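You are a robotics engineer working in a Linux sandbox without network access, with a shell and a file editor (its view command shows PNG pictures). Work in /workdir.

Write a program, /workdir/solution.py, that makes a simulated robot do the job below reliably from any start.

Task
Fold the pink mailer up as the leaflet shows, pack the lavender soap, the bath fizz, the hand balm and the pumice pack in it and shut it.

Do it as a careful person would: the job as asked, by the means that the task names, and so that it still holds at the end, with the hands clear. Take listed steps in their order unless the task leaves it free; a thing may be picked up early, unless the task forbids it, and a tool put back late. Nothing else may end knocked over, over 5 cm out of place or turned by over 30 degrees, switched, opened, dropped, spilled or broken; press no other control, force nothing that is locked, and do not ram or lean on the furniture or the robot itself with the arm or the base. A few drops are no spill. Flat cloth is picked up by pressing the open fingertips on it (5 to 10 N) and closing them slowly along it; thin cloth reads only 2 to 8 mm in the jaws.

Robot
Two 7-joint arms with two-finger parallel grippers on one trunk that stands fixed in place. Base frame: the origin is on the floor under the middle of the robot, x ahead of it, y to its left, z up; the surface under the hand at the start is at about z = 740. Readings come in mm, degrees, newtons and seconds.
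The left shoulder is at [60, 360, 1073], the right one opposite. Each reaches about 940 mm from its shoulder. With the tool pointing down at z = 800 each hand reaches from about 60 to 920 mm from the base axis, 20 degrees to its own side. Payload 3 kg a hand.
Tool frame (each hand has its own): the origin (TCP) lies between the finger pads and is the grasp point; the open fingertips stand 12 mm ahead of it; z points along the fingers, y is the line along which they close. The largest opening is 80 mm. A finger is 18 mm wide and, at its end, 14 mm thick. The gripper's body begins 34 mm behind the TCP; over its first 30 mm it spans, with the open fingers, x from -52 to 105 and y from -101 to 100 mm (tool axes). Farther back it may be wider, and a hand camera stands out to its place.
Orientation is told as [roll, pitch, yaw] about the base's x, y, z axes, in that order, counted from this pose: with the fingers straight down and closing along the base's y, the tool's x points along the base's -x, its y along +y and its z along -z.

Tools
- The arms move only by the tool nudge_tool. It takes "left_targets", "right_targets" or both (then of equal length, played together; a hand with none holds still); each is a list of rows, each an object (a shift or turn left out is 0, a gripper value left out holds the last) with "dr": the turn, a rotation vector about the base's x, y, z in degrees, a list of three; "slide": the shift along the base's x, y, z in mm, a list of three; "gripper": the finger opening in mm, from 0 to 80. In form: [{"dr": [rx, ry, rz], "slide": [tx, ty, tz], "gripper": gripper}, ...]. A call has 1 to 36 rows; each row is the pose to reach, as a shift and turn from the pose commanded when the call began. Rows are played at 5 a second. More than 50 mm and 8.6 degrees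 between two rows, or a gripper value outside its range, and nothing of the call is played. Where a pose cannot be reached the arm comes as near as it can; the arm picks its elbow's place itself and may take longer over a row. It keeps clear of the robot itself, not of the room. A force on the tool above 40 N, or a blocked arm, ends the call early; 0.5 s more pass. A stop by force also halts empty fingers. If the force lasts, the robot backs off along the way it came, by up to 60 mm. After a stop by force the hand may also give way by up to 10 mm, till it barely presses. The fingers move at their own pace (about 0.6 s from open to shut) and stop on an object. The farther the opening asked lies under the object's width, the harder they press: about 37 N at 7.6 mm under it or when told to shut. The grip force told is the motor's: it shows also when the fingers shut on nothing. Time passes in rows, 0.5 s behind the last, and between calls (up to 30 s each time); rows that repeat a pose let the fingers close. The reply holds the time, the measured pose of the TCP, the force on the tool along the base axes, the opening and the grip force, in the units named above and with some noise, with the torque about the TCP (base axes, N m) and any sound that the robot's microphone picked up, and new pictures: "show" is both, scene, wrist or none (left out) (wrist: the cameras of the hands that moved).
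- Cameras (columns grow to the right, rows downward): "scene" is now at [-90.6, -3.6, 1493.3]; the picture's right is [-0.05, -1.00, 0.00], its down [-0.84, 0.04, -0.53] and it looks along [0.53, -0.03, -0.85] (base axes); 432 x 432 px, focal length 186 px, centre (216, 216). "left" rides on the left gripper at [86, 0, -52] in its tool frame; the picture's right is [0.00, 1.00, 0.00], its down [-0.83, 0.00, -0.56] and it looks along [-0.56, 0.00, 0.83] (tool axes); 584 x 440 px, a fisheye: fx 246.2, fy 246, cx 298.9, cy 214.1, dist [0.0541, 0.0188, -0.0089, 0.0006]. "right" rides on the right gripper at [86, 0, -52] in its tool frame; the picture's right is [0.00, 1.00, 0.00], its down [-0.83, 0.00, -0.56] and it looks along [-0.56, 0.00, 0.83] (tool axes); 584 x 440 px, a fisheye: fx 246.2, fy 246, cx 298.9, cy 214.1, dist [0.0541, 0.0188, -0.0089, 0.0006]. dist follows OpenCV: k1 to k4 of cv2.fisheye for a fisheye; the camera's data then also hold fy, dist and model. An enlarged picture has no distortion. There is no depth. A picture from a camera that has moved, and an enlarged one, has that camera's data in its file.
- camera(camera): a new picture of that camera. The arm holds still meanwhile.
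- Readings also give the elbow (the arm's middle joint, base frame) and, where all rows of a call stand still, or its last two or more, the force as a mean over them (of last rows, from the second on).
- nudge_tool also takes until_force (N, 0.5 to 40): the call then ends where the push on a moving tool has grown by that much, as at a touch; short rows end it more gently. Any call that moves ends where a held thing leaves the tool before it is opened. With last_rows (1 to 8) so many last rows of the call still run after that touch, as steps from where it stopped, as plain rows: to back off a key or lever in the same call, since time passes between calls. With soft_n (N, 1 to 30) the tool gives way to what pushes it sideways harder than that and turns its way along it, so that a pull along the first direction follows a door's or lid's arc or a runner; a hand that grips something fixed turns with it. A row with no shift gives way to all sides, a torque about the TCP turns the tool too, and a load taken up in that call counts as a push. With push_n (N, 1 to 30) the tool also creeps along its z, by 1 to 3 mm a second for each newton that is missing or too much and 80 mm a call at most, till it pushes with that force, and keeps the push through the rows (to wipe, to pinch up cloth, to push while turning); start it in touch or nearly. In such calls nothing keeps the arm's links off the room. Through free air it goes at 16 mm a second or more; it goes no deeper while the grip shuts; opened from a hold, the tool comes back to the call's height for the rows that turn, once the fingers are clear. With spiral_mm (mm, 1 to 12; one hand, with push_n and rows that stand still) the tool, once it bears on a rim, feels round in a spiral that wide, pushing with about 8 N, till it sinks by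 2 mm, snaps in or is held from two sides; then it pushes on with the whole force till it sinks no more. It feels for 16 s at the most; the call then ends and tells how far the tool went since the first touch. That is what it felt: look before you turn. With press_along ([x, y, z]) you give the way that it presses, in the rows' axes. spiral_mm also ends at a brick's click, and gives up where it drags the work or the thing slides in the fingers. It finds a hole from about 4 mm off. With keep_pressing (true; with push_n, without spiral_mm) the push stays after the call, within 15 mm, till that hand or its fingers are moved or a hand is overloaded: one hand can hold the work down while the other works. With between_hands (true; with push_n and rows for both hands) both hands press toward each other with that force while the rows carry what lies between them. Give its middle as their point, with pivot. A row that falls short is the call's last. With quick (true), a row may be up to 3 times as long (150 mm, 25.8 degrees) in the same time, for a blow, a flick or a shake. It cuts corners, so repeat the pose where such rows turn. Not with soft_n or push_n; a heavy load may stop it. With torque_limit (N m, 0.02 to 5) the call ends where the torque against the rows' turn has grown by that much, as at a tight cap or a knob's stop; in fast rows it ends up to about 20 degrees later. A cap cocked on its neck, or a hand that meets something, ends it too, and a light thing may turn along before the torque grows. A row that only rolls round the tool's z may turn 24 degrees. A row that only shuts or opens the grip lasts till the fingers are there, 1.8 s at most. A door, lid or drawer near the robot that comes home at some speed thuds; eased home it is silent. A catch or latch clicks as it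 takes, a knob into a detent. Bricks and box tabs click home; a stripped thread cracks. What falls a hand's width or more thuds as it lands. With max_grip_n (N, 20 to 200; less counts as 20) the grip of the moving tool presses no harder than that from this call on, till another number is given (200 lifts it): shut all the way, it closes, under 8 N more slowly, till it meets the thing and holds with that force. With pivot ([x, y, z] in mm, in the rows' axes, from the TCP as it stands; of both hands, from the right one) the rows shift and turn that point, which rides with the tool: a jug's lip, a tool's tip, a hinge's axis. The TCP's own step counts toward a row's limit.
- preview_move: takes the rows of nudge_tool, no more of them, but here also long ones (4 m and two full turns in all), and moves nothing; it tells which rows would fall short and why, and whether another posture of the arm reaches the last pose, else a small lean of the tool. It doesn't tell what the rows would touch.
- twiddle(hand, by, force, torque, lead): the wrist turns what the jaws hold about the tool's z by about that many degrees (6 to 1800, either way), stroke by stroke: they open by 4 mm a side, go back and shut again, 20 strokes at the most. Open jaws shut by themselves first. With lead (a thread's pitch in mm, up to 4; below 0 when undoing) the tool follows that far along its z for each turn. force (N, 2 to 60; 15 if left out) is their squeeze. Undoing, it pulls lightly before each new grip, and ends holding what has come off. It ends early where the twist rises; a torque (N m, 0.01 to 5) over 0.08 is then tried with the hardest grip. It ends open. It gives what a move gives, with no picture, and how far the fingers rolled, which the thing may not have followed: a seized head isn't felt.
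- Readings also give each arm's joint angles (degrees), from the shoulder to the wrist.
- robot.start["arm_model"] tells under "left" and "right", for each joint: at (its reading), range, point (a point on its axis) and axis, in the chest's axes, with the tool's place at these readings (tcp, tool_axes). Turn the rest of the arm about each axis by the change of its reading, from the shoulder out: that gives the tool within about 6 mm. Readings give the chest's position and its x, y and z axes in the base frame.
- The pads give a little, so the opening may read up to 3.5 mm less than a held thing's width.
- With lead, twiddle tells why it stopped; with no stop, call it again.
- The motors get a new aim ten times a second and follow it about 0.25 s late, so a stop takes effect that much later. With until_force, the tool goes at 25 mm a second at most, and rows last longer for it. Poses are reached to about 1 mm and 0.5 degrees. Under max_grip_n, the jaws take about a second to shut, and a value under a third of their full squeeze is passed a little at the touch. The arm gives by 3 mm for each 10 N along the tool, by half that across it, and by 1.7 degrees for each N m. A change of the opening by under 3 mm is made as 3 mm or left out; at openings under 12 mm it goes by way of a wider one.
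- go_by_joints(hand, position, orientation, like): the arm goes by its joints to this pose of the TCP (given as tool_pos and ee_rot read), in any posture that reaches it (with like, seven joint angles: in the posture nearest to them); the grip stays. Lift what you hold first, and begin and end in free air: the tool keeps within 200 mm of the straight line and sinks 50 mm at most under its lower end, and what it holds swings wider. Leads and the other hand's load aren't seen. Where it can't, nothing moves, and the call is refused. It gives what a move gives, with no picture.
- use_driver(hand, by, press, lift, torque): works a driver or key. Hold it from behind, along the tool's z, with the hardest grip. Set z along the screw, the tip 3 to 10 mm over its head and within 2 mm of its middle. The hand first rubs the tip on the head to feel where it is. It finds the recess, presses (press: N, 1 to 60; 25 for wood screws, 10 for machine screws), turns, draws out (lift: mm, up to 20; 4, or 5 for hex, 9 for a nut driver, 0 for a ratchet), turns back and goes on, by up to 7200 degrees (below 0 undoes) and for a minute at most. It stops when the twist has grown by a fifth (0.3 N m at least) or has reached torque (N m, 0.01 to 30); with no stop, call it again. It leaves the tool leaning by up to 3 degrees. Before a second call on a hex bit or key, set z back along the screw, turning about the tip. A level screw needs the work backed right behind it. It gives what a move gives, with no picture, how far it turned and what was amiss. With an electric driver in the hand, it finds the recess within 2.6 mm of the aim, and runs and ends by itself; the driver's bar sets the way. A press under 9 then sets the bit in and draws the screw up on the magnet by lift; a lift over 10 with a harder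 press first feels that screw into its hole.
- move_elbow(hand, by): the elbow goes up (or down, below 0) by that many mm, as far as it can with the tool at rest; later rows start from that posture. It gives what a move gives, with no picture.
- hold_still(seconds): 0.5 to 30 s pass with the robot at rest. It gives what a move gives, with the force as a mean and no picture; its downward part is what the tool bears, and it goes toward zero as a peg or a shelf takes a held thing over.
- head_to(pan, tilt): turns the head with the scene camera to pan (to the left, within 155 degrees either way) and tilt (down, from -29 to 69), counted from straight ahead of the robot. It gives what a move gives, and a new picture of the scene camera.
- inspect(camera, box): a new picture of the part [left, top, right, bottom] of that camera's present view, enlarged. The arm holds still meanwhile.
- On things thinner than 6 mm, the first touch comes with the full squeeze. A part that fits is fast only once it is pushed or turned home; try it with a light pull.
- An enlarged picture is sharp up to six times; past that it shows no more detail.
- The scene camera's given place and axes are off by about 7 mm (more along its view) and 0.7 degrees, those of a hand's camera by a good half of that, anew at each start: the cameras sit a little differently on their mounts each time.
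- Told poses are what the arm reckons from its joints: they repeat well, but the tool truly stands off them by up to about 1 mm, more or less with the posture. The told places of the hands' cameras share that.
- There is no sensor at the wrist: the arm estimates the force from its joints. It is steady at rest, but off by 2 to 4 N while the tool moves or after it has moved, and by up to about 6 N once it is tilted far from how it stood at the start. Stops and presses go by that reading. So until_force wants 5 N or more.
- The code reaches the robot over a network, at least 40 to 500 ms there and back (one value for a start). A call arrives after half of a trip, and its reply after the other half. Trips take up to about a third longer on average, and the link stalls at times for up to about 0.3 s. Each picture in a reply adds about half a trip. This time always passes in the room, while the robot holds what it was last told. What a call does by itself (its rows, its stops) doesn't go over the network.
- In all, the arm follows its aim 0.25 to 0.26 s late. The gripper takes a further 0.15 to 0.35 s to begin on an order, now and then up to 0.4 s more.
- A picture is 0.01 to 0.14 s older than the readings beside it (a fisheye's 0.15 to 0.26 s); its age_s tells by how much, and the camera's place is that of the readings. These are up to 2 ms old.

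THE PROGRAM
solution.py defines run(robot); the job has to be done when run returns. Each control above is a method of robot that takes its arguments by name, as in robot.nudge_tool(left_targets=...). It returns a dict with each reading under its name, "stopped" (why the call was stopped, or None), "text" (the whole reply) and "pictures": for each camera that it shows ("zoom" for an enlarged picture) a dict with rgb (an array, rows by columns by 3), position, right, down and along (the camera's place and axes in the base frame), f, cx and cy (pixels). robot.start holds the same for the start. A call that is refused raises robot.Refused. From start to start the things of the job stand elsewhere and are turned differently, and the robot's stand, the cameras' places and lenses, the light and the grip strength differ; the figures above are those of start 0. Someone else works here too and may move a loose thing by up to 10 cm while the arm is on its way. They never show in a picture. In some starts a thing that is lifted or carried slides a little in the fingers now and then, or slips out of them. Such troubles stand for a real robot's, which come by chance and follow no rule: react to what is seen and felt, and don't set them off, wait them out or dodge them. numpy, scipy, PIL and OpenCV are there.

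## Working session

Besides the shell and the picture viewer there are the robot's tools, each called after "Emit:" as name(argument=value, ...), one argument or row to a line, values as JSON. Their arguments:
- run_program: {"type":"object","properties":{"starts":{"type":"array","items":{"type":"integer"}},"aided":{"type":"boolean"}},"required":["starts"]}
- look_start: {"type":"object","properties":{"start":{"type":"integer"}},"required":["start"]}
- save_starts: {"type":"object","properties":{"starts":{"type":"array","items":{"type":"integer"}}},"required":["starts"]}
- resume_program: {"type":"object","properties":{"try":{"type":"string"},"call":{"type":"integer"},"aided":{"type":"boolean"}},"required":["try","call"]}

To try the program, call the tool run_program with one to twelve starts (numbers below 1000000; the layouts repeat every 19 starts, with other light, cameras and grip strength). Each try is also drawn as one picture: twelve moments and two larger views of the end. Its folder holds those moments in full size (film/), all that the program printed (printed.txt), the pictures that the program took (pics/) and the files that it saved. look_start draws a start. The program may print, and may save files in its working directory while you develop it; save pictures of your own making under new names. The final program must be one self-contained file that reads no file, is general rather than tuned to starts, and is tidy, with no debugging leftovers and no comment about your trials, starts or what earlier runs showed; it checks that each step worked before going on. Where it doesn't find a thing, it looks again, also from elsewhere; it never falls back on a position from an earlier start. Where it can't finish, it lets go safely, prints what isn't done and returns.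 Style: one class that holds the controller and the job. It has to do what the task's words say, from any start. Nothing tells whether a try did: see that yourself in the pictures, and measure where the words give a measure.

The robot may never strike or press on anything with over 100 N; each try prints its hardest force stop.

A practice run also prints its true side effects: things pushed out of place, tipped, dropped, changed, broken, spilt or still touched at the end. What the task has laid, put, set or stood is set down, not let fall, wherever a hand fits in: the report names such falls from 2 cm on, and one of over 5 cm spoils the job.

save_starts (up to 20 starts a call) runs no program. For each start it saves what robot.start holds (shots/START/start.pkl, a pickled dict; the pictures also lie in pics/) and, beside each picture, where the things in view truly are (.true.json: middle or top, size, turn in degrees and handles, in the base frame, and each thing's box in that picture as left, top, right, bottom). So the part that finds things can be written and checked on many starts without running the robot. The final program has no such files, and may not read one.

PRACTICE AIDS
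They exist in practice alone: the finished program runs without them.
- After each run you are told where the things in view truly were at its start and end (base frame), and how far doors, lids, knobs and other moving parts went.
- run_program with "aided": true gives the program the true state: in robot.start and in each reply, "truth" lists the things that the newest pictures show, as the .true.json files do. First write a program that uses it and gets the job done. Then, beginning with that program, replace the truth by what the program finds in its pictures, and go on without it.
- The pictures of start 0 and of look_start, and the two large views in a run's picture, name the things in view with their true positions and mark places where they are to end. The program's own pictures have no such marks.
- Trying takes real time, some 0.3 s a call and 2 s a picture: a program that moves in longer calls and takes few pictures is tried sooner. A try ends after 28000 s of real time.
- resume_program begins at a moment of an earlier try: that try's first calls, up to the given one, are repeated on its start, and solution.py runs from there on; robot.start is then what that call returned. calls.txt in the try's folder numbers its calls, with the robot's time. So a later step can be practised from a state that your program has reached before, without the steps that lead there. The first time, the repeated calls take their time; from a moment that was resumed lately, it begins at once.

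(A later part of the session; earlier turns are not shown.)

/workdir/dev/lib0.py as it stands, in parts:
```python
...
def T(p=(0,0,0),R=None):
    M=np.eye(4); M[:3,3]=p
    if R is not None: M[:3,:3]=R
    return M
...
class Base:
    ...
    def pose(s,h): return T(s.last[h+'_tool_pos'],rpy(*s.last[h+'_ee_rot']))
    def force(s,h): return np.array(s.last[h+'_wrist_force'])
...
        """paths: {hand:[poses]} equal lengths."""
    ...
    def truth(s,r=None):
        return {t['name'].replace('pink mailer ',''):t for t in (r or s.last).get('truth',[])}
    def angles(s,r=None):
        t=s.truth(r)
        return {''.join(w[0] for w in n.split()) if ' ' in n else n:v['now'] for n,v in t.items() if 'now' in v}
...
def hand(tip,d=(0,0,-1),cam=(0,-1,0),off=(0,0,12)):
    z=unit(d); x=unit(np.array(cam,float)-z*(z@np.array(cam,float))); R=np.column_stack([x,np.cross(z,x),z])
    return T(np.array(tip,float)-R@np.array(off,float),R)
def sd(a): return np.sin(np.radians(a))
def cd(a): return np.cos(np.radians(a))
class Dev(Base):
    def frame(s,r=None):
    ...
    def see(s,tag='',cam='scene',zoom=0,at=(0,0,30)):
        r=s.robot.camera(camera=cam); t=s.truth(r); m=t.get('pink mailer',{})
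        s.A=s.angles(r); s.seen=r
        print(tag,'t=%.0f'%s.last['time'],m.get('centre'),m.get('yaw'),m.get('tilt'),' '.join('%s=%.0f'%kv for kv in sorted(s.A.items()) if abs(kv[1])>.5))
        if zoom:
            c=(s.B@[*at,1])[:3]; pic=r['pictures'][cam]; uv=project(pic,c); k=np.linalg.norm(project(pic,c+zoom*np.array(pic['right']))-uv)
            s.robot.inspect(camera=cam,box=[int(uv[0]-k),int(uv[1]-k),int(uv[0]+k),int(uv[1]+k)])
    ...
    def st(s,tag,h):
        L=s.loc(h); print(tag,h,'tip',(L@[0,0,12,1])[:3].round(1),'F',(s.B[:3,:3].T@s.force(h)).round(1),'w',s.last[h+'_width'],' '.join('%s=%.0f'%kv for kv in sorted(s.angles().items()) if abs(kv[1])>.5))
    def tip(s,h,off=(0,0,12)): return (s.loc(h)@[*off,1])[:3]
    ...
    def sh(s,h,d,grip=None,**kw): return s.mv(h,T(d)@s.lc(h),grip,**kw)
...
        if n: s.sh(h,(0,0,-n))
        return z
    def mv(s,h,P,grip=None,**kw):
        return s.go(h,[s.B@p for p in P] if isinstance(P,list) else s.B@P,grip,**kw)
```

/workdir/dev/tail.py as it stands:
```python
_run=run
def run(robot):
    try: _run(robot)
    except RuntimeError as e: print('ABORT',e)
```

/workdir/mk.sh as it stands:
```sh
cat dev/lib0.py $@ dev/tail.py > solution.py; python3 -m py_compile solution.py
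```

```bash
cd /workdir; cat > dev/e6.py <<'E'
def run(robot):
    b=Dev(robot); B=b.frame()
    dR=(0,-sd(26),-cd(26)); X=-28
    off=(0,14,12)
    Hp=lambda y,z,t: hand((X,y,z),(0,sd(t),-cd(t)),cam=(-1,0,0),off=off)
    b.play({'right':[B@hand((-10,35,60),dR,(0,1,0))],'left':[B@Hp(-150,100,3)]},{'left':0,'right':80})
    b.mv('right',hand((-10,35,12),dR,(0,1,0)))
    b.press('right',7); b.st('hold','right')
    def log(tag):
        A=b.angles(); F=b.B[:3,:3].T@b.force('left')
        print('  ',tag,'at',b.tip('left',off)[1:].round(1),'F',F[1:].round(1),'fw',A.get('fw'),'bw',A.get('bw'))
    b.mv('left',[Hp(-115,30,0),Hp(-115,5,0)]); b.see('a'); b.frame(b.seen)
    def P(a):
        r=58.4-3-min(a,20)*.1; z=.5+r*sd(a)
        return Hp(-51.6-r*cd(a),z,min(1.8*(z-.5),20+.4*z,38))
    b.mv('left',[Hp(-114,1.5,0),Hp(-113,.5,0)]+[P(a) for a in np.arange(0,10.1,1.25)],mm=4); log('10')
    b.mv('left',[P(a) for a in np.arange(12,30.1,2)],mm=4); log('30')
    b.sh('right',(0,0,22),mm=4); log('unheld')
    b.mv('right',hand((-10,-5,24),dR,(0,1,0))); b.frame()
    y0,z0=b.tip('left',off)[1:]
    b.play({'right':[b.B@hand((-10,-5,z),dR,(0,1,0)) for z in np.linspace(12,-1,8)],'left':[b.B@Hp(y,z0,31) for y in np.linspace(y0+1,-99,8)]}); log('reheld'); b.st('hold','right')
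    b.mv('left',[P(a) for a in np.arange(32,40.1,2)],mm=4); log('40')
    if b.angles()['fw']<20: raise RuntimeError('no')
    t=38
    Q=lambda a: Hp(-51.6-58.4*cd(a)-1.4*sd(a)+9*sd(t),1.4+58.4*sd(a)-1.4*cd(a)-9*cd(t),t) if a<52 else Hp(-51.6-49*cd(a)-1.4*sd(a),1.4+49*sd(a)-1.4*cd(a),t)
    b.mv('left',P(48),mm=2); log('48')
    for goal in (60,80,100):
        b.mv('left',[Q(a) for a in np.arange(55,goal+1,5)]); log(goal)
        b.mv('left',[Q(a) for a in np.arange(goal-5,29,-5)]); log('back at 30')
    b.sh('left',(0,-30,0)); b.see('released'); robot.hold_still(seconds=10); b.see('10s')
E
sh mk.sh dev/e6.py
```

```text
(no output)
```

Emit:
run_program(
  starts=[11],
  aided=true,
)

```text
start 11: the program ran to its end; ended at 28 s after 12 calls; force stops 0; side effects: gift box is still touched; picture: runs/020_start11/film.png
truly, at the start (base frame, mm): pink mailer middle [482.0, -4.0, 741.0], turned -88.0 degrees; lavender soap middle [384.0, 219.0, 749.0], turned 143.0 degrees; pink mailer inside top [486.0, -4.0, 743.0], turned -88.0 degrees; bath fizz middle [403.0, 371.0, 749.0], turned -88.0 degrees; hand balm middle [430.0, -338.0, 749.0], turned -157.0 degrees; pumice pack middle [571.0, -418.0, 749.0], turned -167.0 degrees; pink mailer right inner wall middle [488.0, -195.0, 741.0], turned to -0.0 degrees (shut 90.0, open 0.0); pink mailer right wall top middle [487.0, -164.0, 741.0], turned to -0.0 degrees (shut 90.0, open 0.0); pink mailer right outer wall middle [486.0, -132.0, 741.0], turned to -0.0 degrees (shut 90.0, open 0.0); pink mailer left inner wall middle [476.0, 187.0, 741.0], turned to -0.0 degrees (shut 90.0, open 0.0); pink mailer left wall top middle [477.0, 156.0, 741.0], turned to -0.0 degrees (shut 90.0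, open 0.0); pink mailer right back ear middle [565.0, -119.0, 741.0], turned to 0.0 degrees (shut 90.0, open 0.0); pink mailer right front ear middle [407.0, -124.0, 741.0], turned to -0.0 degrees (shut 90.0, open 0.0); pink mailer left back ear middle [558.0, 116.0, 741.0], turned to 0.0 degrees (shut 90.0, open 0.0); pink mailer left outer wall middle [478.0, 123.0, 741.0], turned to -0.0 degrees (shut 90.0, open 0.0); pink mailer left lid wing middle [639.0, 109.0, 741.0], turned to 0.0 degrees (shut 90.0, open 0.0)
truly, at the end (base frame, mm): pink mailer middle [493.0, -3.0, 741.0], turned -88.0 degrees; lavender soap middle [384.0, 219.0, 749.0], turned 143.0 degrees; pink mailer inside top [497.0, -3.0, 743.0], turned -88.0 degrees; bath fizz middle [403.0, 371.0, 749.0], turned -88.0 degrees; hand balm middle [430.0, -338.0, 749.0], turned -157.0 degrees; pumice pack middle [571.0, -418.0, 749.0], turned -167.0 degrees; pink mailer front wall middle [413.0, -5.0, 742.0], turned to 1.0 degrees (shut 90.0, open 0.0); pink mailer back wall middle [574.0, 0.0, 742.0], turned to 0.1 degrees (shut 90.0, open 0.0); pink mailer left front ear middle [411.0, 112.0, 742.0], turned to -0.0 degrees (shut 90.0, open 0.0); pink mailer left outer wall middle [489.0, 125.0, 742.0], turned to 0.2 degrees (shut 90.0, open 0.0); pink mailer left back ear middle [569.0, 117.0, 742.0], turned to 0.0 degrees (shut 90.0, open 0.0); pink mailer right outer wall middle [497.0, -130.0, 742.0], turned to 0.1 degrees (shut 90.0, open 0.0); pink mailer right back ear middle [576.0, -118.0, 742.0], turned to 0.0 degrees (shut 90.0, open 0.0); pink mailer left wall top middle [488.0, 157.0, 742.0], turned to -0.0 degrees (shut 90.0, open 0.0); pink mailer right front ear middle [418.0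, -123.0, 742.0], turned to -0.0 degrees (shut 90.0, open 0.0); pink mailer lid middle [653.0, 2.0, 742.0], turned to -0.2 degrees (shut 90.0, open 0.0)
truly, parts that move: pink mailer right inner wall turns from 90 (shut) to 0 (open) degrees: -0 at the start, -0 to -0 on the way, -0 at the end; pink mailer right wall top turns from 90 (shut) to 0 (open) degrees: -0 at the start, -0 to -0 on the way, -0 at the end; pink mailer right outer wall turns from 90 (shut) to 0 (open) degrees: -0 at the start, -0 to 1.2 on the way, 0.1 at the end; pink mailer left inner wall turns from 90 (shut) to 0 (open) degrees: -0 at the start, -0 to -0 on the way, -0 at the end; pink mailer left wall top turns from 90 (shut) to 0 (open) degrees: -0 at the start, -0 to -0 on the way, -0 at the end; pink mailer right back ear turns from 90 (shut) to 0 (open) degrees: 0 at the start, 0 to 0 on the way, 0 at the end; pink mailer right front ear turns from 90 (shut) to 0 (open) degrees: -0 at the start, -0 to -0 on the way, -0 at the end; pink mailer left back ear turns from 90 (shut) to 0 (open) degrees: 0 at the start, 0 to 0 on the way, 0 at the end
hold right tip [-10.5  35.4   6.5] F [ 3.  -4.2 18.5] w 79.8 
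a t=13 [483.0, -4.0, 741.0] -88.0 0 
   10 at [-106.3   10.1] F [-3.9 -0.5] fw 3.6 bw 1.7
   30 at [-101.    28.5] F [-9.7  1.1] fw 8.4 bw 6.4
   unheld at [-97.8  27.4] F [2.7 3.2] fw 1.0 bw 0.2
   reheld at [-99.3  27.7] F [-0.7  0.8] fw 1.0 bw 0.1
hold right tip [-9.5 -5.   6.4] F [ 6.3 -3.5 20.5] w 80.1 fw=1
   40 at [-93.1  35.7] F [-0.7  1.3] fw 1.0 bw 0.1
ABORT no
```

```bash
cd /workdir; cat > dev/e6.py <<'E'
def run(robot):
    b=Dev(robot); B=b.frame()
    dR=(0,-sd(26),-cd(26)); X=-28
    off=(0,14,12)
    Hp=lambda y,z,t: hand((X,y,z),(0,sd(t),-cd(t)),cam=(-1,0,0),off=off)
    b.play({'right':[B@hand((-10,70,60),dR,(0,1,0))],'left':[B@Hp(-150,100,3)]},{'left':0,'right':80})
    b.mv('right',hand((-10,70,12),dR,(0,1,0)))
    b.press('right',7); b.st('hold','right')
    def log(tag):
        A=b.angles(); F=b.B[:3,:3].T@b.force('left')
        print('  ',tag,'at',b.tip('left',off)[1:].round(1),'F',F[1:].round(1),'fw',A.get('fw'),'bw',A.get('bw'))
    b.mv('left',[Hp(-115,30,0),Hp(-115,5,0)]); b.see('a'); b.frame(b.seen)
    def P(a):
        r=161.6-3-a*.1; z=.5+r*sd(a)
        return Hp(51.6-r*cd(a),z,min(1.8*(z-.5),20+.45*z,48))
    b.mv('left',[Hp(-114,1.5,0),Hp(-113,.5,0)]+[P(a) for a in np.arange(0,5.1,.5)]+[P(a) for a in np.arange(6,15.1,1.5)],mm=4); log('15')
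    b.mv('left',[P(a) for a in np.arange(16,25.1,1.5)],mm=4); log('25')
    for k in range(3): b.sh('left',(0,5*sd(56),-5*cd(56)),mm=2); log('in')
    b.see('',cam='left',zoom=40,at=b.tip('left',off))
    b.sh('right',(0,0,40),mm=4); log('unheld')
    b.mv('right',hand((-10,10,46),dR,(0,1,0))); b.frame()
    y0,z0=b.tip('left',off)[1:]
    t=38
    Q=lambda a: Hp(-51.6-58.4*cd(a)-1.4*sd(a)+12*sd(t),1.4+58.4*sd(a)-1.4*cd(a)-12*cd(t),t) if a<52 else Hp(-51.6-46*cd(a)-1.4*sd(a),1.4+46*sd(a)-1.4*cd(a),t)
    b.play({'right':[b.B@hand((-10,10,18),dR,(0,1,0)),b.B@hand((-10,10,-1),dR,(0,1,0))],'left':[b.B@Hp(-85,38,40),b.B@Q(50)]},mm=3); log('reheld'); b.st('hold','right')
    if b.angles()['fw']<20: raise RuntimeError('no')
    for goal in (60,80,100):
        b.mv('left',[Q(a) for a in np.arange(55,goal+1,5)]); log(goal)
        b.mv('left',[Q(a) for a in np.arange(goal-5,34,-5)]); log('back at 35')
    b.sh('left',(0,-30,0)); b.see('released'); robot.hold_still(seconds=10); b.see('10s')
E
sh mk.sh dev/e6.py
```

```text
(no output)
```

Emit:
run_program(
  starts=[11],
  aided=true,
)

```text
start 11: the program ran to its end; ended at 35 s after 16 calls; force stops 0; side effects: gift box is still touched; picture: runs/021_start11/film.png
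truly, at the start (base frame, mm): pink mailer middle [482.0, -4.0, 741.0], turned -88.0 degrees; lavender soap middle [384.0, 219.0, 749.0], turned 143.0 degrees; pink mailer inside top [486.0, -4.0, 743.0], turned -88.0 degrees; bath fizz middle [403.0, 371.0, 749.0], turned -88.0 degrees; hand balm middle [430.0, -338.0, 749.0], turned -157.0 degrees; pumice pack middle [571.0, -418.0, 749.0], turned -167.0 degrees; pink mailer right inner wall middle [488.0, -195.0, 741.0], turned to -0.0 degrees (shut 90.0, open 0.0); pink mailer right wall top middle [487.0, -164.0, 741.0], turned to -0.0 degrees (shut 90.0, open 0.0); pink mailer right outer wall middle [486.0, -132.0, 741.0], turned to -0.0 degrees (shut 90.0, open 0.0); pink mailer left inner wall middle [476.0, 187.0, 741.0], turned to -0.0 degrees (shut 90.0, open 0.0); pink mailer left wall top middle [477.0, 156.0, 741.0], turned to -0.0 degrees (shut 90.0, open 0.0); pink mailer right back ear middle [565.0, -119.0, 741.0], turned to 0.0 degrees (shut 90.0, open 0.0); pink mailer right front ear middle [407.0, -124.0, 741.0], turned to -0.0 degrees (shut 90.0, open 0.0); pink mailer left back ear middle [558.0, 116.0, 741.0], turned to 0.0 degrees (shut 90.0, open 0.0); pink mailer left outer wall middle [478.0, 123.0, 741.0], turned to -0.0 degrees (shut 90.0, open 0.0); pink mailer left lid wing middle [639.0, 109.0, 741.0], turned to 0.0 degrees (shut 90.0, open 0.0)
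truly, at the end (base frame, mm): pink mailer middle [484.0, -3.0, 741.0], turned -88.0 degrees; lavender soap middle [384.0, 219.0, 749.0], turned 143.0 degrees; pink mailer inside top [488.0, -3.0, 743.0], turned -88.0 degrees; bath fizz middle [403.0, 371.0, 749.0], turned -88.0 degrees; hand balm middle [430.0, -338.0, 749.0], turned -157.0 degrees; pumice pack middle [571.0, -418.0, 749.0], turned -167.0 degrees; pink mailer front wall middle [404.0, -6.0, 742.0], turned to 0.1 degrees (shut 90.0, open 0.0); pink mailer back wall middle [565.0, 0.0, 742.0], turned to 0.0 degrees (shut 90.0, open 0.0); pink mailer left front ear middle [401.0, 111.0, 742.0], turned to 0.0 degrees (shut 90.0, open 0.0); pink mailer left outer wall middle [480.0, 124.0, 742.0], turned to 0.2 degrees (shut 90.0, open 0.0); pink mailer left back ear middle [559.0, 117.0, 742.0], turned to 0.0 degrees (shut 90.0, open 0.0); pink mailer right outer wall middle [489.0, -131.0, 742.0], turned to 0.2 degrees (shut 90.0, open 0.0); pink mailer right back ear middle [567.0, -118.0, 742.0], turned to 0.0 degrees (shut 90.0, open 0.0); pink mailer lid middle [644.0, 2.0, 742.0], turned to 0.0 degrees (shut 90.0, open 0.0); pink mailer right front ear middle [409.0, -123.0, 742.0], turned to 0.0 degrees (shut 90.0, open 0.0); pink mailer left wall top middle [479.0, 157.0, 742.0], turned to -0.0 degrees (shut 90.0, open 0.0)
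truly, parts that move: pink mailer right inner wall turns from 90 (shut) to 0 (open) degrees: -0 at the start, -0 to -0 on the way, -0 at the end; pink mailer right wall top turns from 90 (shut) to 0 (open) degrees: -0 at the start, -0 to -0 on the way, -0 at the end; pink mailer right outer wall turns from 90 (shut) to 0 (open) degrees: -0 at the start, -0 to 0.2 on the way, 0.2 at the end; pink mailer left inner wall turns from 90 (shut) to 0 (open) degrees: -0 at the start, -0 to -0 on the way, -0 at the end; pink mailer left wall top turns from 90 (shut) to 0 (open) degrees: -0 at the start, -0 to -0 on the way, -0 at the end; pink mailer right back ear turns from 90 (shut) to 0 (open) degrees: 0 at the start, 0 to 0 on the way, 0 at the end; pink mailer right front ear turns from 90 (shut) to 0 (open) degrees: -0 at the start, -0 to -0 on the way, 0 at the end; pink mailer left back ear turns from 90 (shut) to 0 (open) degrees: 0 at the start, 0 to 0 on the way, 0 at the end
hold right tip [-9.8 70.8  6.5] F [ 4.  -2.  15.9] w 80.1 
a t=13 [483.0, -4.0, 742.0] -88.0 0 
   15 at [-100.    41.5] F [0.8 0.2] fw 0.1 bw 0.1
   25 at [-90.   66.5] F [0.4 0.2] fw 0.1 bw 0.1
   in at [-85.9  63.5] F [-0.4  0. ] fw 0.1 bw 0.1
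   in at [-82.   61.3] F [0.8 1.1] fw 0.1 bw 0.1
   in at [-78.2  58.4] F [0.2 0.8] fw 0.1 bw 0.1
 t=26 [484.0, -3.0, 742.0] -88.0 0 
   unheld at [-78.   58.3] F [0.1 0.8] fw 0.1 bw 0.0
   reheld at [-83.2  36.1] F [-0.1  0.5] fw 0.1 bw 0.0
hold right tip [-10.4  10.4   6.5] F [ 4.3 -2.1 21.5] w 79.8 
ABORT no
```

```bash
cd /workdir; python3 - <<'E'
s=open('dev/e6.py').read()
s=s.replace("r=161.6-3-a*.1","r=161.6-5.5-a*.08")
s=s.replace("b.mv('left',[Hp(-114,1.5,0),Hp(-113,.5,0)]+[P(a)","b.mv('left',[Hp(-114,1.5,0),Hp(-113,.5,0),P(0),P(0)],mm=4); log('0')\n    b.mv('left',[P(a)")
open('dev/e6.py','w').write(s)
E
sh mk.sh dev/e6.py
```

```text
(no output)
```

Emit:
run_program(
  starts=[11],
  aided=true,
)

```text
start 11: the program ran to its end; ended at 64 s after 27 calls; force stops 0; side effects: gift box is still touched; picture: runs/022_start11/film.png
truly, at the start (base frame, mm): pink mailer middle [482.0, -4.0, 741.0], turned -88.0 degrees; lavender soap middle [384.0, 219.0, 749.0], turned 143.0 degrees; pink mailer inside top [486.0, -4.0, 743.0], turned -88.0 degrees; bath fizz middle [403.0, 371.0, 749.0], turned -88.0 degrees; hand balm middle [430.0, -338.0, 749.0], turned -157.0 degrees; pumice pack middle [571.0, -418.0, 749.0], turned -167.0 degrees; pink mailer right inner wall middle [488.0, -195.0, 741.0], turned to -0.0 degrees (shut 90.0, open 0.0); pink mailer right wall top middle [487.0, -164.0, 741.0], turned to -0.0 degrees (shut 90.0, open 0.0); pink mailer right outer wall middle [486.0, -132.0, 741.0], turned to -0.0 degrees (shut 90.0, open 0.0); pink mailer left inner wall middle [476.0, 187.0, 741.0], turned to -0.0 degrees (shut 90.0, open 0.0); pink mailer left wall top middle [477.0, 156.0, 741.0], turned to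 -0.0 degrees (shut 90.0, open 0.0); pink mailer right back ear middle [565.0, -119.0, 741.0], turned to 0.0 degrees (shut 90.0, open 0.0); pink mailer right front ear middle [407.0, -124.0, 741.0], turned to -0.0 degrees (shut 90.0, open 0.0); pink mailer left back ear middle [558.0, 116.0, 741.0], turned to 0.0 degrees (shut 90.0, open 0.0); pink mailer left outer wall middle [478.0, 123.0, 741.0], turned to -0.0 degrees (shut 90.0, open 0.0); pink mailer left lid wing middle [639.0, 109.0, 741.0], turned to 0.0 degrees (shut 90.0, open 0.0)
truly, at the end (base frame, mm): pink mailer middle [508.0, -2.0, 741.0], turned -88.0 degrees; lavender soap middle [384.0, 219.0, 749.0], turned 143.0 degrees; pink mailer inside top [512.0, -2.0, 743.0], turned -88.0 degrees; bath fizz middle [403.0, 371.0, 749.0], turned -88.0 degrees; hand balm middle [430.0, -338.0, 749.0], turned -157.0 degrees; pumice pack middle [571.0, -418.0, 749.0], turned -167.0 degrees; pink mailer back wall middle [589.0, 1.0, 743.0], turned to 2.6 degrees (shut 90.0, open 0.0); pink mailer front wall middle [435.0, -5.0, 760.0], turned to 40.6 degrees (shut 90.0, open 0.0); pink mailer left outer wall middle [504.0, 125.0, 742.0], turned to 0.7 degrees (shut 90.0, open 0.0); pink mailer left front ear middle [432.0, 113.0, 759.0], turned to 0.0 degrees (shut 90.0, open 0.0); pink mailer left back ear middle [583.0, 118.0, 743.0], turned to 0.0 degrees (shut 90.0, open 0.0); pink mailer right outer wall middle [513.0, -129.0, 742.0], turned to 0.6 degrees (shut 90.0, open 0.0); pink mailer right back ear middle [591.0, -117.0, 743.0], turned to 0.0 degrees (shut 90.0, open 0.0); pink mailer left wall top middle [503.0, 158.0, 742.0], turned to -0.0 degrees (shut 90.0, open 0.0); pink mailer right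 front ear middle [440.0, -122.0, 759.0], turned to 0.0 degrees (shut 90.0, open 0.0); pink mailer lid middle [667.0, 4.0, 744.0], turned to -3.2 degrees (shut 90.0, open 0.0)
truly, parts that move: pink mailer right inner wall turns from 90 (shut) to 0 (open) degrees: -0 at the start, -0 to -0 on the way, -0 at the end; pink mailer right wall top turns from 90 (shut) to 0 (open) degrees: -0 at the start, -0 to -0 on the way, -0 at the end; pink mailer right outer wall turns from 90 (shut) to 0 (open) degrees: -0 at the start, -0 to 0.9 on the way, 0.6 at the end; pink mailer left inner wall turns from 90 (shut) to 0 (open) degrees: -0 at the start, -0 to -0 on the way, -0 at the end; pink mailer left wall top turns from 90 (shut) to 0 (open) degrees: -0 at the start, -0 to -0 on the way, -0 at the end; pink mailer right back ear turns from 90 (shut) to 0 (open) degrees: 0 at the start, 0 to 0 on the way, 0 at the end; pink mailer right front ear turns from 90 (shut) to 0 (open) degrees: -0 at the start, -0 to -0 on the way, 0 at the end; pink mailer left back ear turns from 90 (shut) to 0 (open) degrees: 0 at the start, 0 to 0 on the way, 0 at the end
hold right tip [-9.8 70.8  6.5] F [ 4.  -2.  15.9] w 80.1 
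a t=13 [483.0, -4.0, 742.0] -88.0 0 
   0 at [-106.3    0.7] F [-6.3  1.9] fw -0.0 bw -0.0
   15 at [-99.8  42.4] F [-5.8  2.1] fw 5.3 bw 12.5
   25 at [-90.9  67.2] F [-8.5  2.2] fw 7.5 bw 20.8
   in at [-89.5  66.1] F [-14.4   5.5] fw 8.6 bw 20.2
   in at [-80.3  61.8] F [-3.   0.1] fw 5.9 bw 22.5
   in at [-76.4  58.1] F [-1.1  0.1] fw 5.4 bw 22.7
 t=27 [493.0, -4.0, 762.0] -88.0 23 bw=23 fw=5 low=2
   unheld at [-76.   57.7] F [ 0.4 -0.3] fw 2.7 bw 12.8
   reheld at [-82.9  35.4] F [ 0.7 -3.7] fw 38.5 bw 3.1
hold right tip [-11.2  10.    7.1] F [ 3.2 -2.2 21.9] w 79.8 bw=3 fw=38 lid=-3 low=1 row=1
   60 at [-76.3  41.3] F [-3.4 -1.4] fw 48.5 bw 2.6
   back at 35 at [-93.   24.9] F [ 0.3 -0.1] fw 24.8 bw 2.6
   80 at [-63.4  47.5] F [-4.8  2.7] fw 64.2 bw 2.6
   back at 35 at [-92.8  24.6] F [1.1 1. ] fw 30.2 bw 2.6
   100 at [-46.8  49.2] F [-4.6  4.3] fw 83.5 bw 2.6
   back at 35 at [-93.6  24.9] F [-0.2  0.7] fw 40.6 bw 2.6
released t=52 [508.0, -2.0, 741.0] -88.0 0 bw=3 fw=41 lid=-3 low=1 row=1
10s t=52 [508.0, -2.0, 741.0] -88.0 0 bw=3 fw=41 lid=-3 low=1 row=1
```

```bash
cd /workdir; cat >> dev/lib0.py <<'E'
    def free(s,up=25):
        s.play({h:[T((0,0,up))@s.cmd[h]] for h in s.cmd})
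        for h in s.cmd: s.cmd[h]=s.pose(h)
E
cat > dev/e7.py <<'E'
def run(robot):
    b=Dev(robot); b.free(); b.see('a'); B=b.frame(b.seen)
    dR=(0,-sd(26),-cd(26)); X=-28
    b.mv('right',hand((-20,100,12),dR,(0,1,0))); b.press('right',7)
    def Q(a,r=47):
        t=np.interp(a,[40,90,130,170],[38,30,15,0])
        return hand((X,-51.6-r*cd(a)-1.4*sd(a),1.4+r*sd(a)-1.4*cd(a)),(0,sd(t),-cd(t)),off=(-7.5,0,11.5))
    def log(tag):
        A=b.angles(); F=b.B[:3,:3].T@b.force('left')
        print('  ',tag,'F',F[1:].round(1),'fw',A.get('fw'),'bw',A.get('bw'),b.truth()['pink mailer']['centre'])
    b.mv('left',[hand((X,-150,60)),T((0,-30,0))@Q(45)]); a0=45
    for goal in (100,125,150,165,176):
        b.mv('left',[Q(a) for a in np.arange(a0,goal,5)]+[Q(goal)]); log(goal)
        a0=goal*.5-5
        b.mv('left',[Q(a) for a in np.arange(goal-5,a0,-8)]+[T((0,-8,0))@Q(a0)]); log('back'); b.frame()
    b.see('',zoom=130)
    robot.hold_still(seconds=30); b.see('30s')
    b.mv('left',[hand((X,-90,90)),hand((X,-25,90))])
    for goal in (60,30):
        R=lambda a: hand((X,-51.6-47*cd(a)+1.4*sd(a),1.4+47*sd(a)+1.4*cd(a)),off=(7.5,0,11.5))
        b.mv('left',[R(a) for a in np.arange(105,goal-1,-5)]); log('rev %d'%goal)
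        b.mv('left',[R(a) for a in np.arange(goal,110,10)]); log('back')
E
sh mk.sh dev/e7.py
```

```text
(no output)
```

Emit:
resume_program(
  try="022_start11",
  call=27,
  aided=true,
)

```text
start 11: the program ran to its end; ended at 96 s after 12 calls; force stops 1, the hardest at 40 N; side effects: gift box front is still touched; picture: runs/023_start11/film.png
truly, at the start (base frame, mm): pink mailer middle [482.0, -4.0, 741.0], turned -88.0 degrees; lavender soap middle [384.0, 219.0, 749.0], turned 143.0 degrees; pink mailer inside top [486.0, -4.0, 743.0], turned -88.0 degrees; bath fizz middle [403.0, 371.0, 749.0], turned -88.0 degrees; hand balm middle [430.0, -338.0, 749.0], turned -157.0 degrees; pumice pack middle [571.0, -418.0, 749.0], turned -167.0 degrees; pink mailer right inner wall middle [488.0, -195.0, 741.0], turned to -0.0 degrees (shut 90.0, open 0.0); pink mailer right wall top middle [487.0, -164.0, 741.0], turned to -0.0 degrees (shut 90.0, open 0.0); pink mailer right outer wall middle [486.0, -132.0, 741.0], turned to -0.0 degrees (shut 90.0, open 0.0); pink mailer left inner wall middle [476.0, 187.0, 741.0], turned to -0.0 degrees (shut 90.0, open 0.0); pink mailer left wall top middle [477.0, 156.0, 741.0], turned to -0.0 degrees (shut 90.0, open 0.0); pink mailer right back ear middle [565.0, -119.0, 741.0], turned to 0.0 degrees (shut 90.0, open 0.0); pink mailer right front ear middle [407.0, -124.0, 741.0], turned to -0.0 degrees (shut 90.0, open 0.0); pink mailer left back ear middle [558.0, 116.0, 741.0], turned to 0.0 degrees (shut 90.0, open 0.0); pink mailer left outer wall middle [478.0, 123.0, 741.0], turned to -0.0 degrees (shut 90.0, open 0.0); pink mailer left lid wing middle [639.0, 109.0, 741.0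], turned to 0.0 degrees (shut 90.0, open 0.0)
truly, at the end (base frame, mm): pink mailer middle [564.0, 0.0, 757.0], turned -90.0 degrees; lavender soap middle [384.0, 219.0, 749.0], turned 143.0 degrees; pink mailer inside top [568.0, 0.0, 757.0], turned -90.0 degrees; bath fizz middle [403.0, 371.0, 749.0], turned -88.0 degrees; hand balm middle [430.0, -338.0, 749.0], turned -157.0 degrees; pumice pack middle [571.0, -418.0, 749.0], turned -167.0 degrees; pink mailer front wall middle [501.0, -1.0, 797.0], turned to 43.8 degrees (shut 90.0, open 0.0); pink mailer back wall middle [643.0, 0.0, 742.0], turned to 16.3 degrees (shut 90.0, open 0.0); pink mailer left front ear middle [501.0, 116.0, 796.0], turned to 0.5 degrees (shut 90.0, open 0.0); pink mailer left back ear middle [640.0, 117.0, 742.0], turned to 0.5 degrees (shut 90.0, open 0.0); pink mailer lid middle [721.0, 1.0, 741.0], turned to 0.6 degrees (shut 90.0, open 0.0); pink mailer left outer wall middle [563.0, 127.0, 757.0], turned to 0.6 degrees (shut 90.0, open 0.0); pink mailer left lid wing middle [721.0, 109.0, 742.0], turned to 0.4 degrees (shut 90.0, open 0.0); pink mailer right back ear middle [642.0, -117.0, 742.0], turned to 0.1 degrees (shut 90.0, open 0.0); pink mailer right front ear middle [502.0, -118.0, 796.0], turned to -0.1 degrees (shut 90.0, open 0.0); pink mailer left wall top middle [563.0, 159.0, 758.0], turned to -0.0 degrees (shut 90.0, open 0.0)
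truly, parts that move: pink mailer right inner wall turns from 90 (shut) to 0 (open) degrees: -0 at the start, -0 to -0 on the way, -0 at the end; pink mailer right wall top turns from 90 (shut) to 0 (open) degrees: -0 at the start, -0 to -0 on the way, -0 at the end; pink mailer right outer wall turns from 90 (shut) to 0 (open) degrees: -0 at the start, -0 to 0.9 on the way, 0.6 at the end; pink mailer left inner wall turns from 90 (shut) to 0 (open) degrees: -0 at the start, -0 to -0 on the way, -0 at the end; pink mailer left wall top turns from 90 (shut) to 0 (open) degrees: -0 at the start, -0 to -0 on the way, -0 at the end; pink mailer right back ear turns from 90 (shut) to 0 (open) degrees: 0 at the start, 0 to 0.1 on the way, 0.1 at the end; pink mailer right front ear turns from 90 (shut) to 0 (open) degrees: -0 at the start, -0.3 to -0 on the way, -0.1 at the end; pink mailer left back ear turns from 90 (shut) to 0 (open) degrees: 0 at the start, 0 to 0.5 on the way, 0.5 at the end
a t=65 [508.0, -3.0, 745.0] -88.0 4 bw=6 fw=40 lid=-2 low=1 row=1
   100 F [-11.7   4.8] fw 46.9 bw 19.1 [515.0, -2.0, 761.0]
   back F [1.  1.6] fw 40.6 bw 8.3 [512.0, -2.0, 749.0]
   125 F [-13.7   3.5] fw 60.9 bw 16.1 [535.0, -1.0, 756.0]
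   back F [0.2 0.4] fw 40.6 bw 8.2 [533.0, -1.0, 749.0]
   150 F [-11.2   9.1] fw 68.2 bw 31.2 [561.0, -1.0, 769.0]
  note: stopped in row 7 (right hand): the force on the tool passed its limit at 40 N (the readings are from after the stop); the commanded pose is now the measured one
 left [483.2, 25.3, 794.6] [-0.1, -22.5, 0.5] err [0. 0. 0.] F [-2.1, -2.4, 2.2] w 0.0
 right [615.7, 20.7, 758.8] [0.1, -25.3, -178.1] err [ 3.4 -0.8  8.3] F [0.6, -1.6, 0.9] w 80.1
[73.0, 31.9, -32.4, 137.5, -13.3, -0.9, 60.8] [15.0, 64.7, 25.2, 66.6, -11.1, 74.7, -145.7]
ABORT short
```

```bash
cd /workdir; ls; ls dev runs; cat dev/lib0.py; cat dev/tail.py; cat mk.sh
```

```text
__pycache__
dev
mk.sh
pics
runs
shots
solution.py
start0
survey.py
dev:
e1.py
e2.py
e3.py
e4.py
e5.py
e6.py
e7.py
frames.json
lib0.py
sheet.py
tail.py
v1.py
v2.py
v3.py

runs:
002_start1
003_start0
004_start11
005_start11
006_start11
007_start11
008_start11
009_start11
010_start11
011_start11
012_start11
013_start11
014_start11
015_start11
016_start11
017_start11
018_start11
019_start11
020_start11
021_start11
022_start11
023_start11
import numpy as np, cv2, json, pickle
from scipy.spatial.transform import Rotation as Rot
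R0=np.diag([-1.,1.,-1.])
def rot(axis,deg):
    a=np.array({'x':(1,0,0),'y':(0,1,0),'z':(0,0,1)}[axis] if isinstance(axis,str) else axis,float)
    return Rot.from_rotvec(a/np.linalg.norm(a)*np.radians(deg)).as_matrix()
def rpy(r,p,y): return Rot.from_euler('xyz',[r,p,y],degrees=True).as_matrix()@R0
def T(p=(0,0,0),R=None):
    M=np.eye(4); M[:3,3]=p
    if R is not None: M[:3,:3]=R
    return M
def rv(R): return Rot.from_matrix(R).as_rotvec(degrees=True)
def split(R,h):
    d=R[:,2]; ax=np.cross([0,0,-1.],d); n=np.linalg.norm(ax)
    lean=ax/n*np.arctan2(n,-d[2]) if n>1e-9 else np.zeros(3)
    Q=Rot.from_rotvec(-lean).as_matrix()@R@R0
    mid=-85 if h=='left' else 85
    return lean,(np.degrees(np.arctan2(Q[1,0],Q[0,0]))-mid+180)%360-180+mid
def blend(A,B,t,h):
    (la,ya),(lb,yb)=split(A[:3,:3],h),split(B[:3,:3],h)
    return T(A[:3,3]+(B[:3,3]-A[:3,3])*t,Rot.from_rotvec(la+(lb-la)*t).as_matrix()@rot('z',ya+(yb-ya)*t)@R0)
def turn(A,B,h):
    (la,ya),(lb,yb)=split(A[:3,:3],h),split(B[:3,:3],h)
    return np.hypot(np.degrees(np.linalg.norm(la-lb)),ya-yb)
KNOWN=('time','left_','right_','chest','head pan','left joints allow','right joints allow','stops so far')
class Base:
    strict=True
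    def __init__(s,robot):
        s.robot=robot; s.last=robot.start
        s.cmd={h:s.pose(h) for h in ('left','right')}
    def pose(s,h): return T(s.last[h+'_tool_pos'],rpy(*s.last[h+'_ee_rot']))
    def force(s,h): return np.array(s.last[h+'_wrist_force'])
    def play(s,paths,grip=None,mm=40,deg=6,**kw):
        """paths: {hand:[poses]} equal lengths."""
        grip=grip or {}
        rows={h:[] for h in paths}; prev={h:s.cmd[h] for h in paths}
        for k in range(len(next(iter(paths.values())))):
            n=1
            for h in paths:
                A,B=prev[h],paths[h][k]
                n=max(n,int(np.ceil(np.linalg.norm(A[:3,3]-B[:3,3])/mm-1e-6)),int(np.ceil(turn(A,B,h)/deg-1e-6)))
            for h in paths:
                rows[h]+=[blend(prev[h],paths[h][k],(i+1)/n,h) for i in range(n)]; prev[h]=paths[h][k]
        N=len(next(iter(rows.values())))
        for a in range(0,N,36):
            args={}
            for h in rows:
                C=s.cmd[h]
                args[h+'_targets']=[dict(slide=(P[:3,3]-C[:3,3]).round(3).tolist(),dr=rv(P[:3,:3]@C[:3,:3].T).round(3).tolist(),**({'gripper':float(grip[h])} if h in grip else {})) for P in rows[h][a:a+36]]
            s.last=s.robot.nudge_tool(**args,**kw)
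            note=[l for l in s.last['text'].split('\n') if not l.startswith(KNOWN)]
            if note and not 'as was asked' in note[0]: print('  note:',' | '.join(note)[:300])
            if s.last['stopped'] or any('commanded pose' in l for l in note):
                for h in rows: s.cmd[h]=s.pose(h)
                if 'until_force' not in kw and s.strict: s.rep(); print(s.last['left_joint angles'],s.last['right_joint angles']); raise RuntimeError('short')
                return False
            for h in rows: s.cmd[h]=rows[h][a:a+36][-1]
        return True
    def go(s,h,P,grip=None,**kw):
        return s.play({h:P if isinstance(P,list) else [P]},{h:grip} if grip is not None else None,**kw)
    def rep(s,tag=''):
        for h in s.cmd:
            print(tag,h,s.last[h+'_tool_pos'],s.last[h+'_ee_rot'],'err',(s.pose(h)[:3,3]-s.cmd[h][:3,3]).round(1),'F',s.last[h+'_wrist_force'],'w',s.last[h+'_width'])
    def truth(s,r=None):
        return {t['name'].replace('pink mailer ',''):t for t in (r or s.last).get('truth',[])}
    def angles(s,r=None):
        t=s.truth(r)
        return {''.join(w[0] for w in n.split()) if ' ' in n else n:v['now'] for n,v in t.items() if 'now' in v}
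def project(pic,P):
    P=np.asarray(P,float)-pic['position']
    x,y,z=P@np.array(pic['right']),P@np.array(pic['down']),P@np.array(pic['along'])
    if pic.get('model')=='fisheye':
        r=np.hypot(x,y)+1e-9; th=np.arctan2(r,z); k=pic['dist']
        d=th*(1+k[0]*th**2+k[1]*th**4+k[2]*th**6+k[3]*th**8)
        return np.stack([pic['cx']+pic['f']*d*x/r,pic['cy']+pic['fy']*d*y/r],-1)
    z=np.where(z>1,z,1e-3)
    return np.stack([pic['cx']+pic['f']*x/z,pic['cy']+pic['f']*y/z],-1)
def unit(v): v=np.array(v,float); return v/np.linalg.norm(v)
def hand(tip,d=(0,0,-1),cam=(0,-1,0),off=(0,0,12)):
    z=unit(d); x=unit(np.array(cam,float)-z*(z@np.array(cam,float))); R=np.column_stack([x,np.cross(z,x),z])
    return T(np.array(tip,float)-R@np.array(off,float),R)
def sd(a): return np.sin(np.radians(a))
def cd(a): return np.cos(np.radians(a))
class Dev(Base):
    def frame(s,r=None):
        t=s.truth(r); m=t['pink mailer']; A=[(0,0)]; Q=[m['centre'][:2]]
        for n,p in {'back wall':(0,51.6),'front wall':(0,-51.6),'left outer wall':(-98.3,0),'right outer wall':(98.3,0)}.items():
            if n in t: A.append(p); Q.append(t[n]['pivot'][:2])
        for n,p,par in (('left wall top',(-156.3,0),'left outer wall'),('right wall top',(156.3,0),'right outer wall'),('left inner wall',(-163,0),'left wall top'),('right inner wall',(163,0),'right wall top'),('lid',(0,109.4),0),('tuck flap',(0,209.1),0),('left lid wing',(-86.9,157.8),0),('right lid wing',(86.9,157.8),0),('left back ear',(-94.9,81.3),0),('right back ear',(94.9,81.3),0),('left front ear',(-94.9,-81.3),0),('right front ear',(94.9,-81.3),0)):
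            if n in t and t[n]['pivot'][2]<743: A.append(p); Q.append(t[n]['pivot'][:2])
        A,Q=np.array(A,float),np.array(Q); a0,b0=A.mean(0),Q.mean(0); H=(A-a0).T@(Q-b0)
        a=np.degrees(np.arctan2(H[0,1]-H[1,0],H[0,0]+H[1,1])) if np.abs(A).max()>90 else m['yaw']
        R=rot('z',a); s.B=T([*(b0-R[:2,:2]@a0),740],R); return s.B
    def see(s,tag='',cam='scene',zoom=0,at=(0,0,30)):
        r=s.robot.camera(camera=cam); t=s.truth(r); m=t.get('pink mailer',{})
        s.A=s.angles(r); s.seen=r
        print(tag,'t=%.0f'%s.last['time'],m.get('centre'),m.get('yaw'),m.get('tilt'),' '.join('%s=%.0f'%kv for kv in sorted(s.A.items()) if abs(kv[1])>.5))
        if zoom:
            c=(s.B@[*at,1])[:3]; pic=r['pictures'][cam]; uv=project(pic,c); k=np.linalg.norm(project(pic,c+zoom*np.array(pic['right']))-uv)
            s.robot.inspect(camera=cam,box=[int(uv[0]-k),int(uv[1]-k),int(uv[0]+k),int(uv[1]+k)])
    def loc(s,h): return np.linalg.inv(s.B)@s.pose(h)
    def st(s,tag,h):
        L=s.loc(h); print(tag,h,'tip',(L@[0,0,12,1])[:3].round(1),'F',(s.B[:3,:3].T@s.force(h)).round(1),'w',s.last[h+'_width'],' '.join('%s=%.0f'%kv for kv in sorted(s.angles().items()) if abs(kv[1])>.5))
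    def tip(s,h,off=(0,0,12)): return (s.loc(h)@[*off,1])[:3]
    def lc(s,h): return np.linalg.inv(s.B)@s.cmd[h]
    def sh(s,h,d,grip=None,**kw): return s.mv(h,T(d)@s.lc(h),grip,**kw)
    def press(s,h,n=4,down=20):
        s.sh(h,(0,0,-down),until_force=6,mm=1.5); z=s.tip(h)[2]
        if n: s.sh(h,(0,0,-n))
        return z
    def mv(s,h,P,grip=None,**kw):
        return s.go(h,[s.B@p for p in P] if isinstance(P,list) else s.B@P,grip,**kw)
    def free(s,up=25):
        s.play({h:[T((0,0,up))@s.cmd[h]] for h in s.cmd})
        for h in s.cmd: s.cmd[h]=s.pose(h)
_run=run
def run(robot):
    try: _run(robot)
    except RuntimeError as e: print('ABORT',e)
cat dev/lib0.py $@ dev/tail.py > solution.py; python3 -m py_compile solution.py
```

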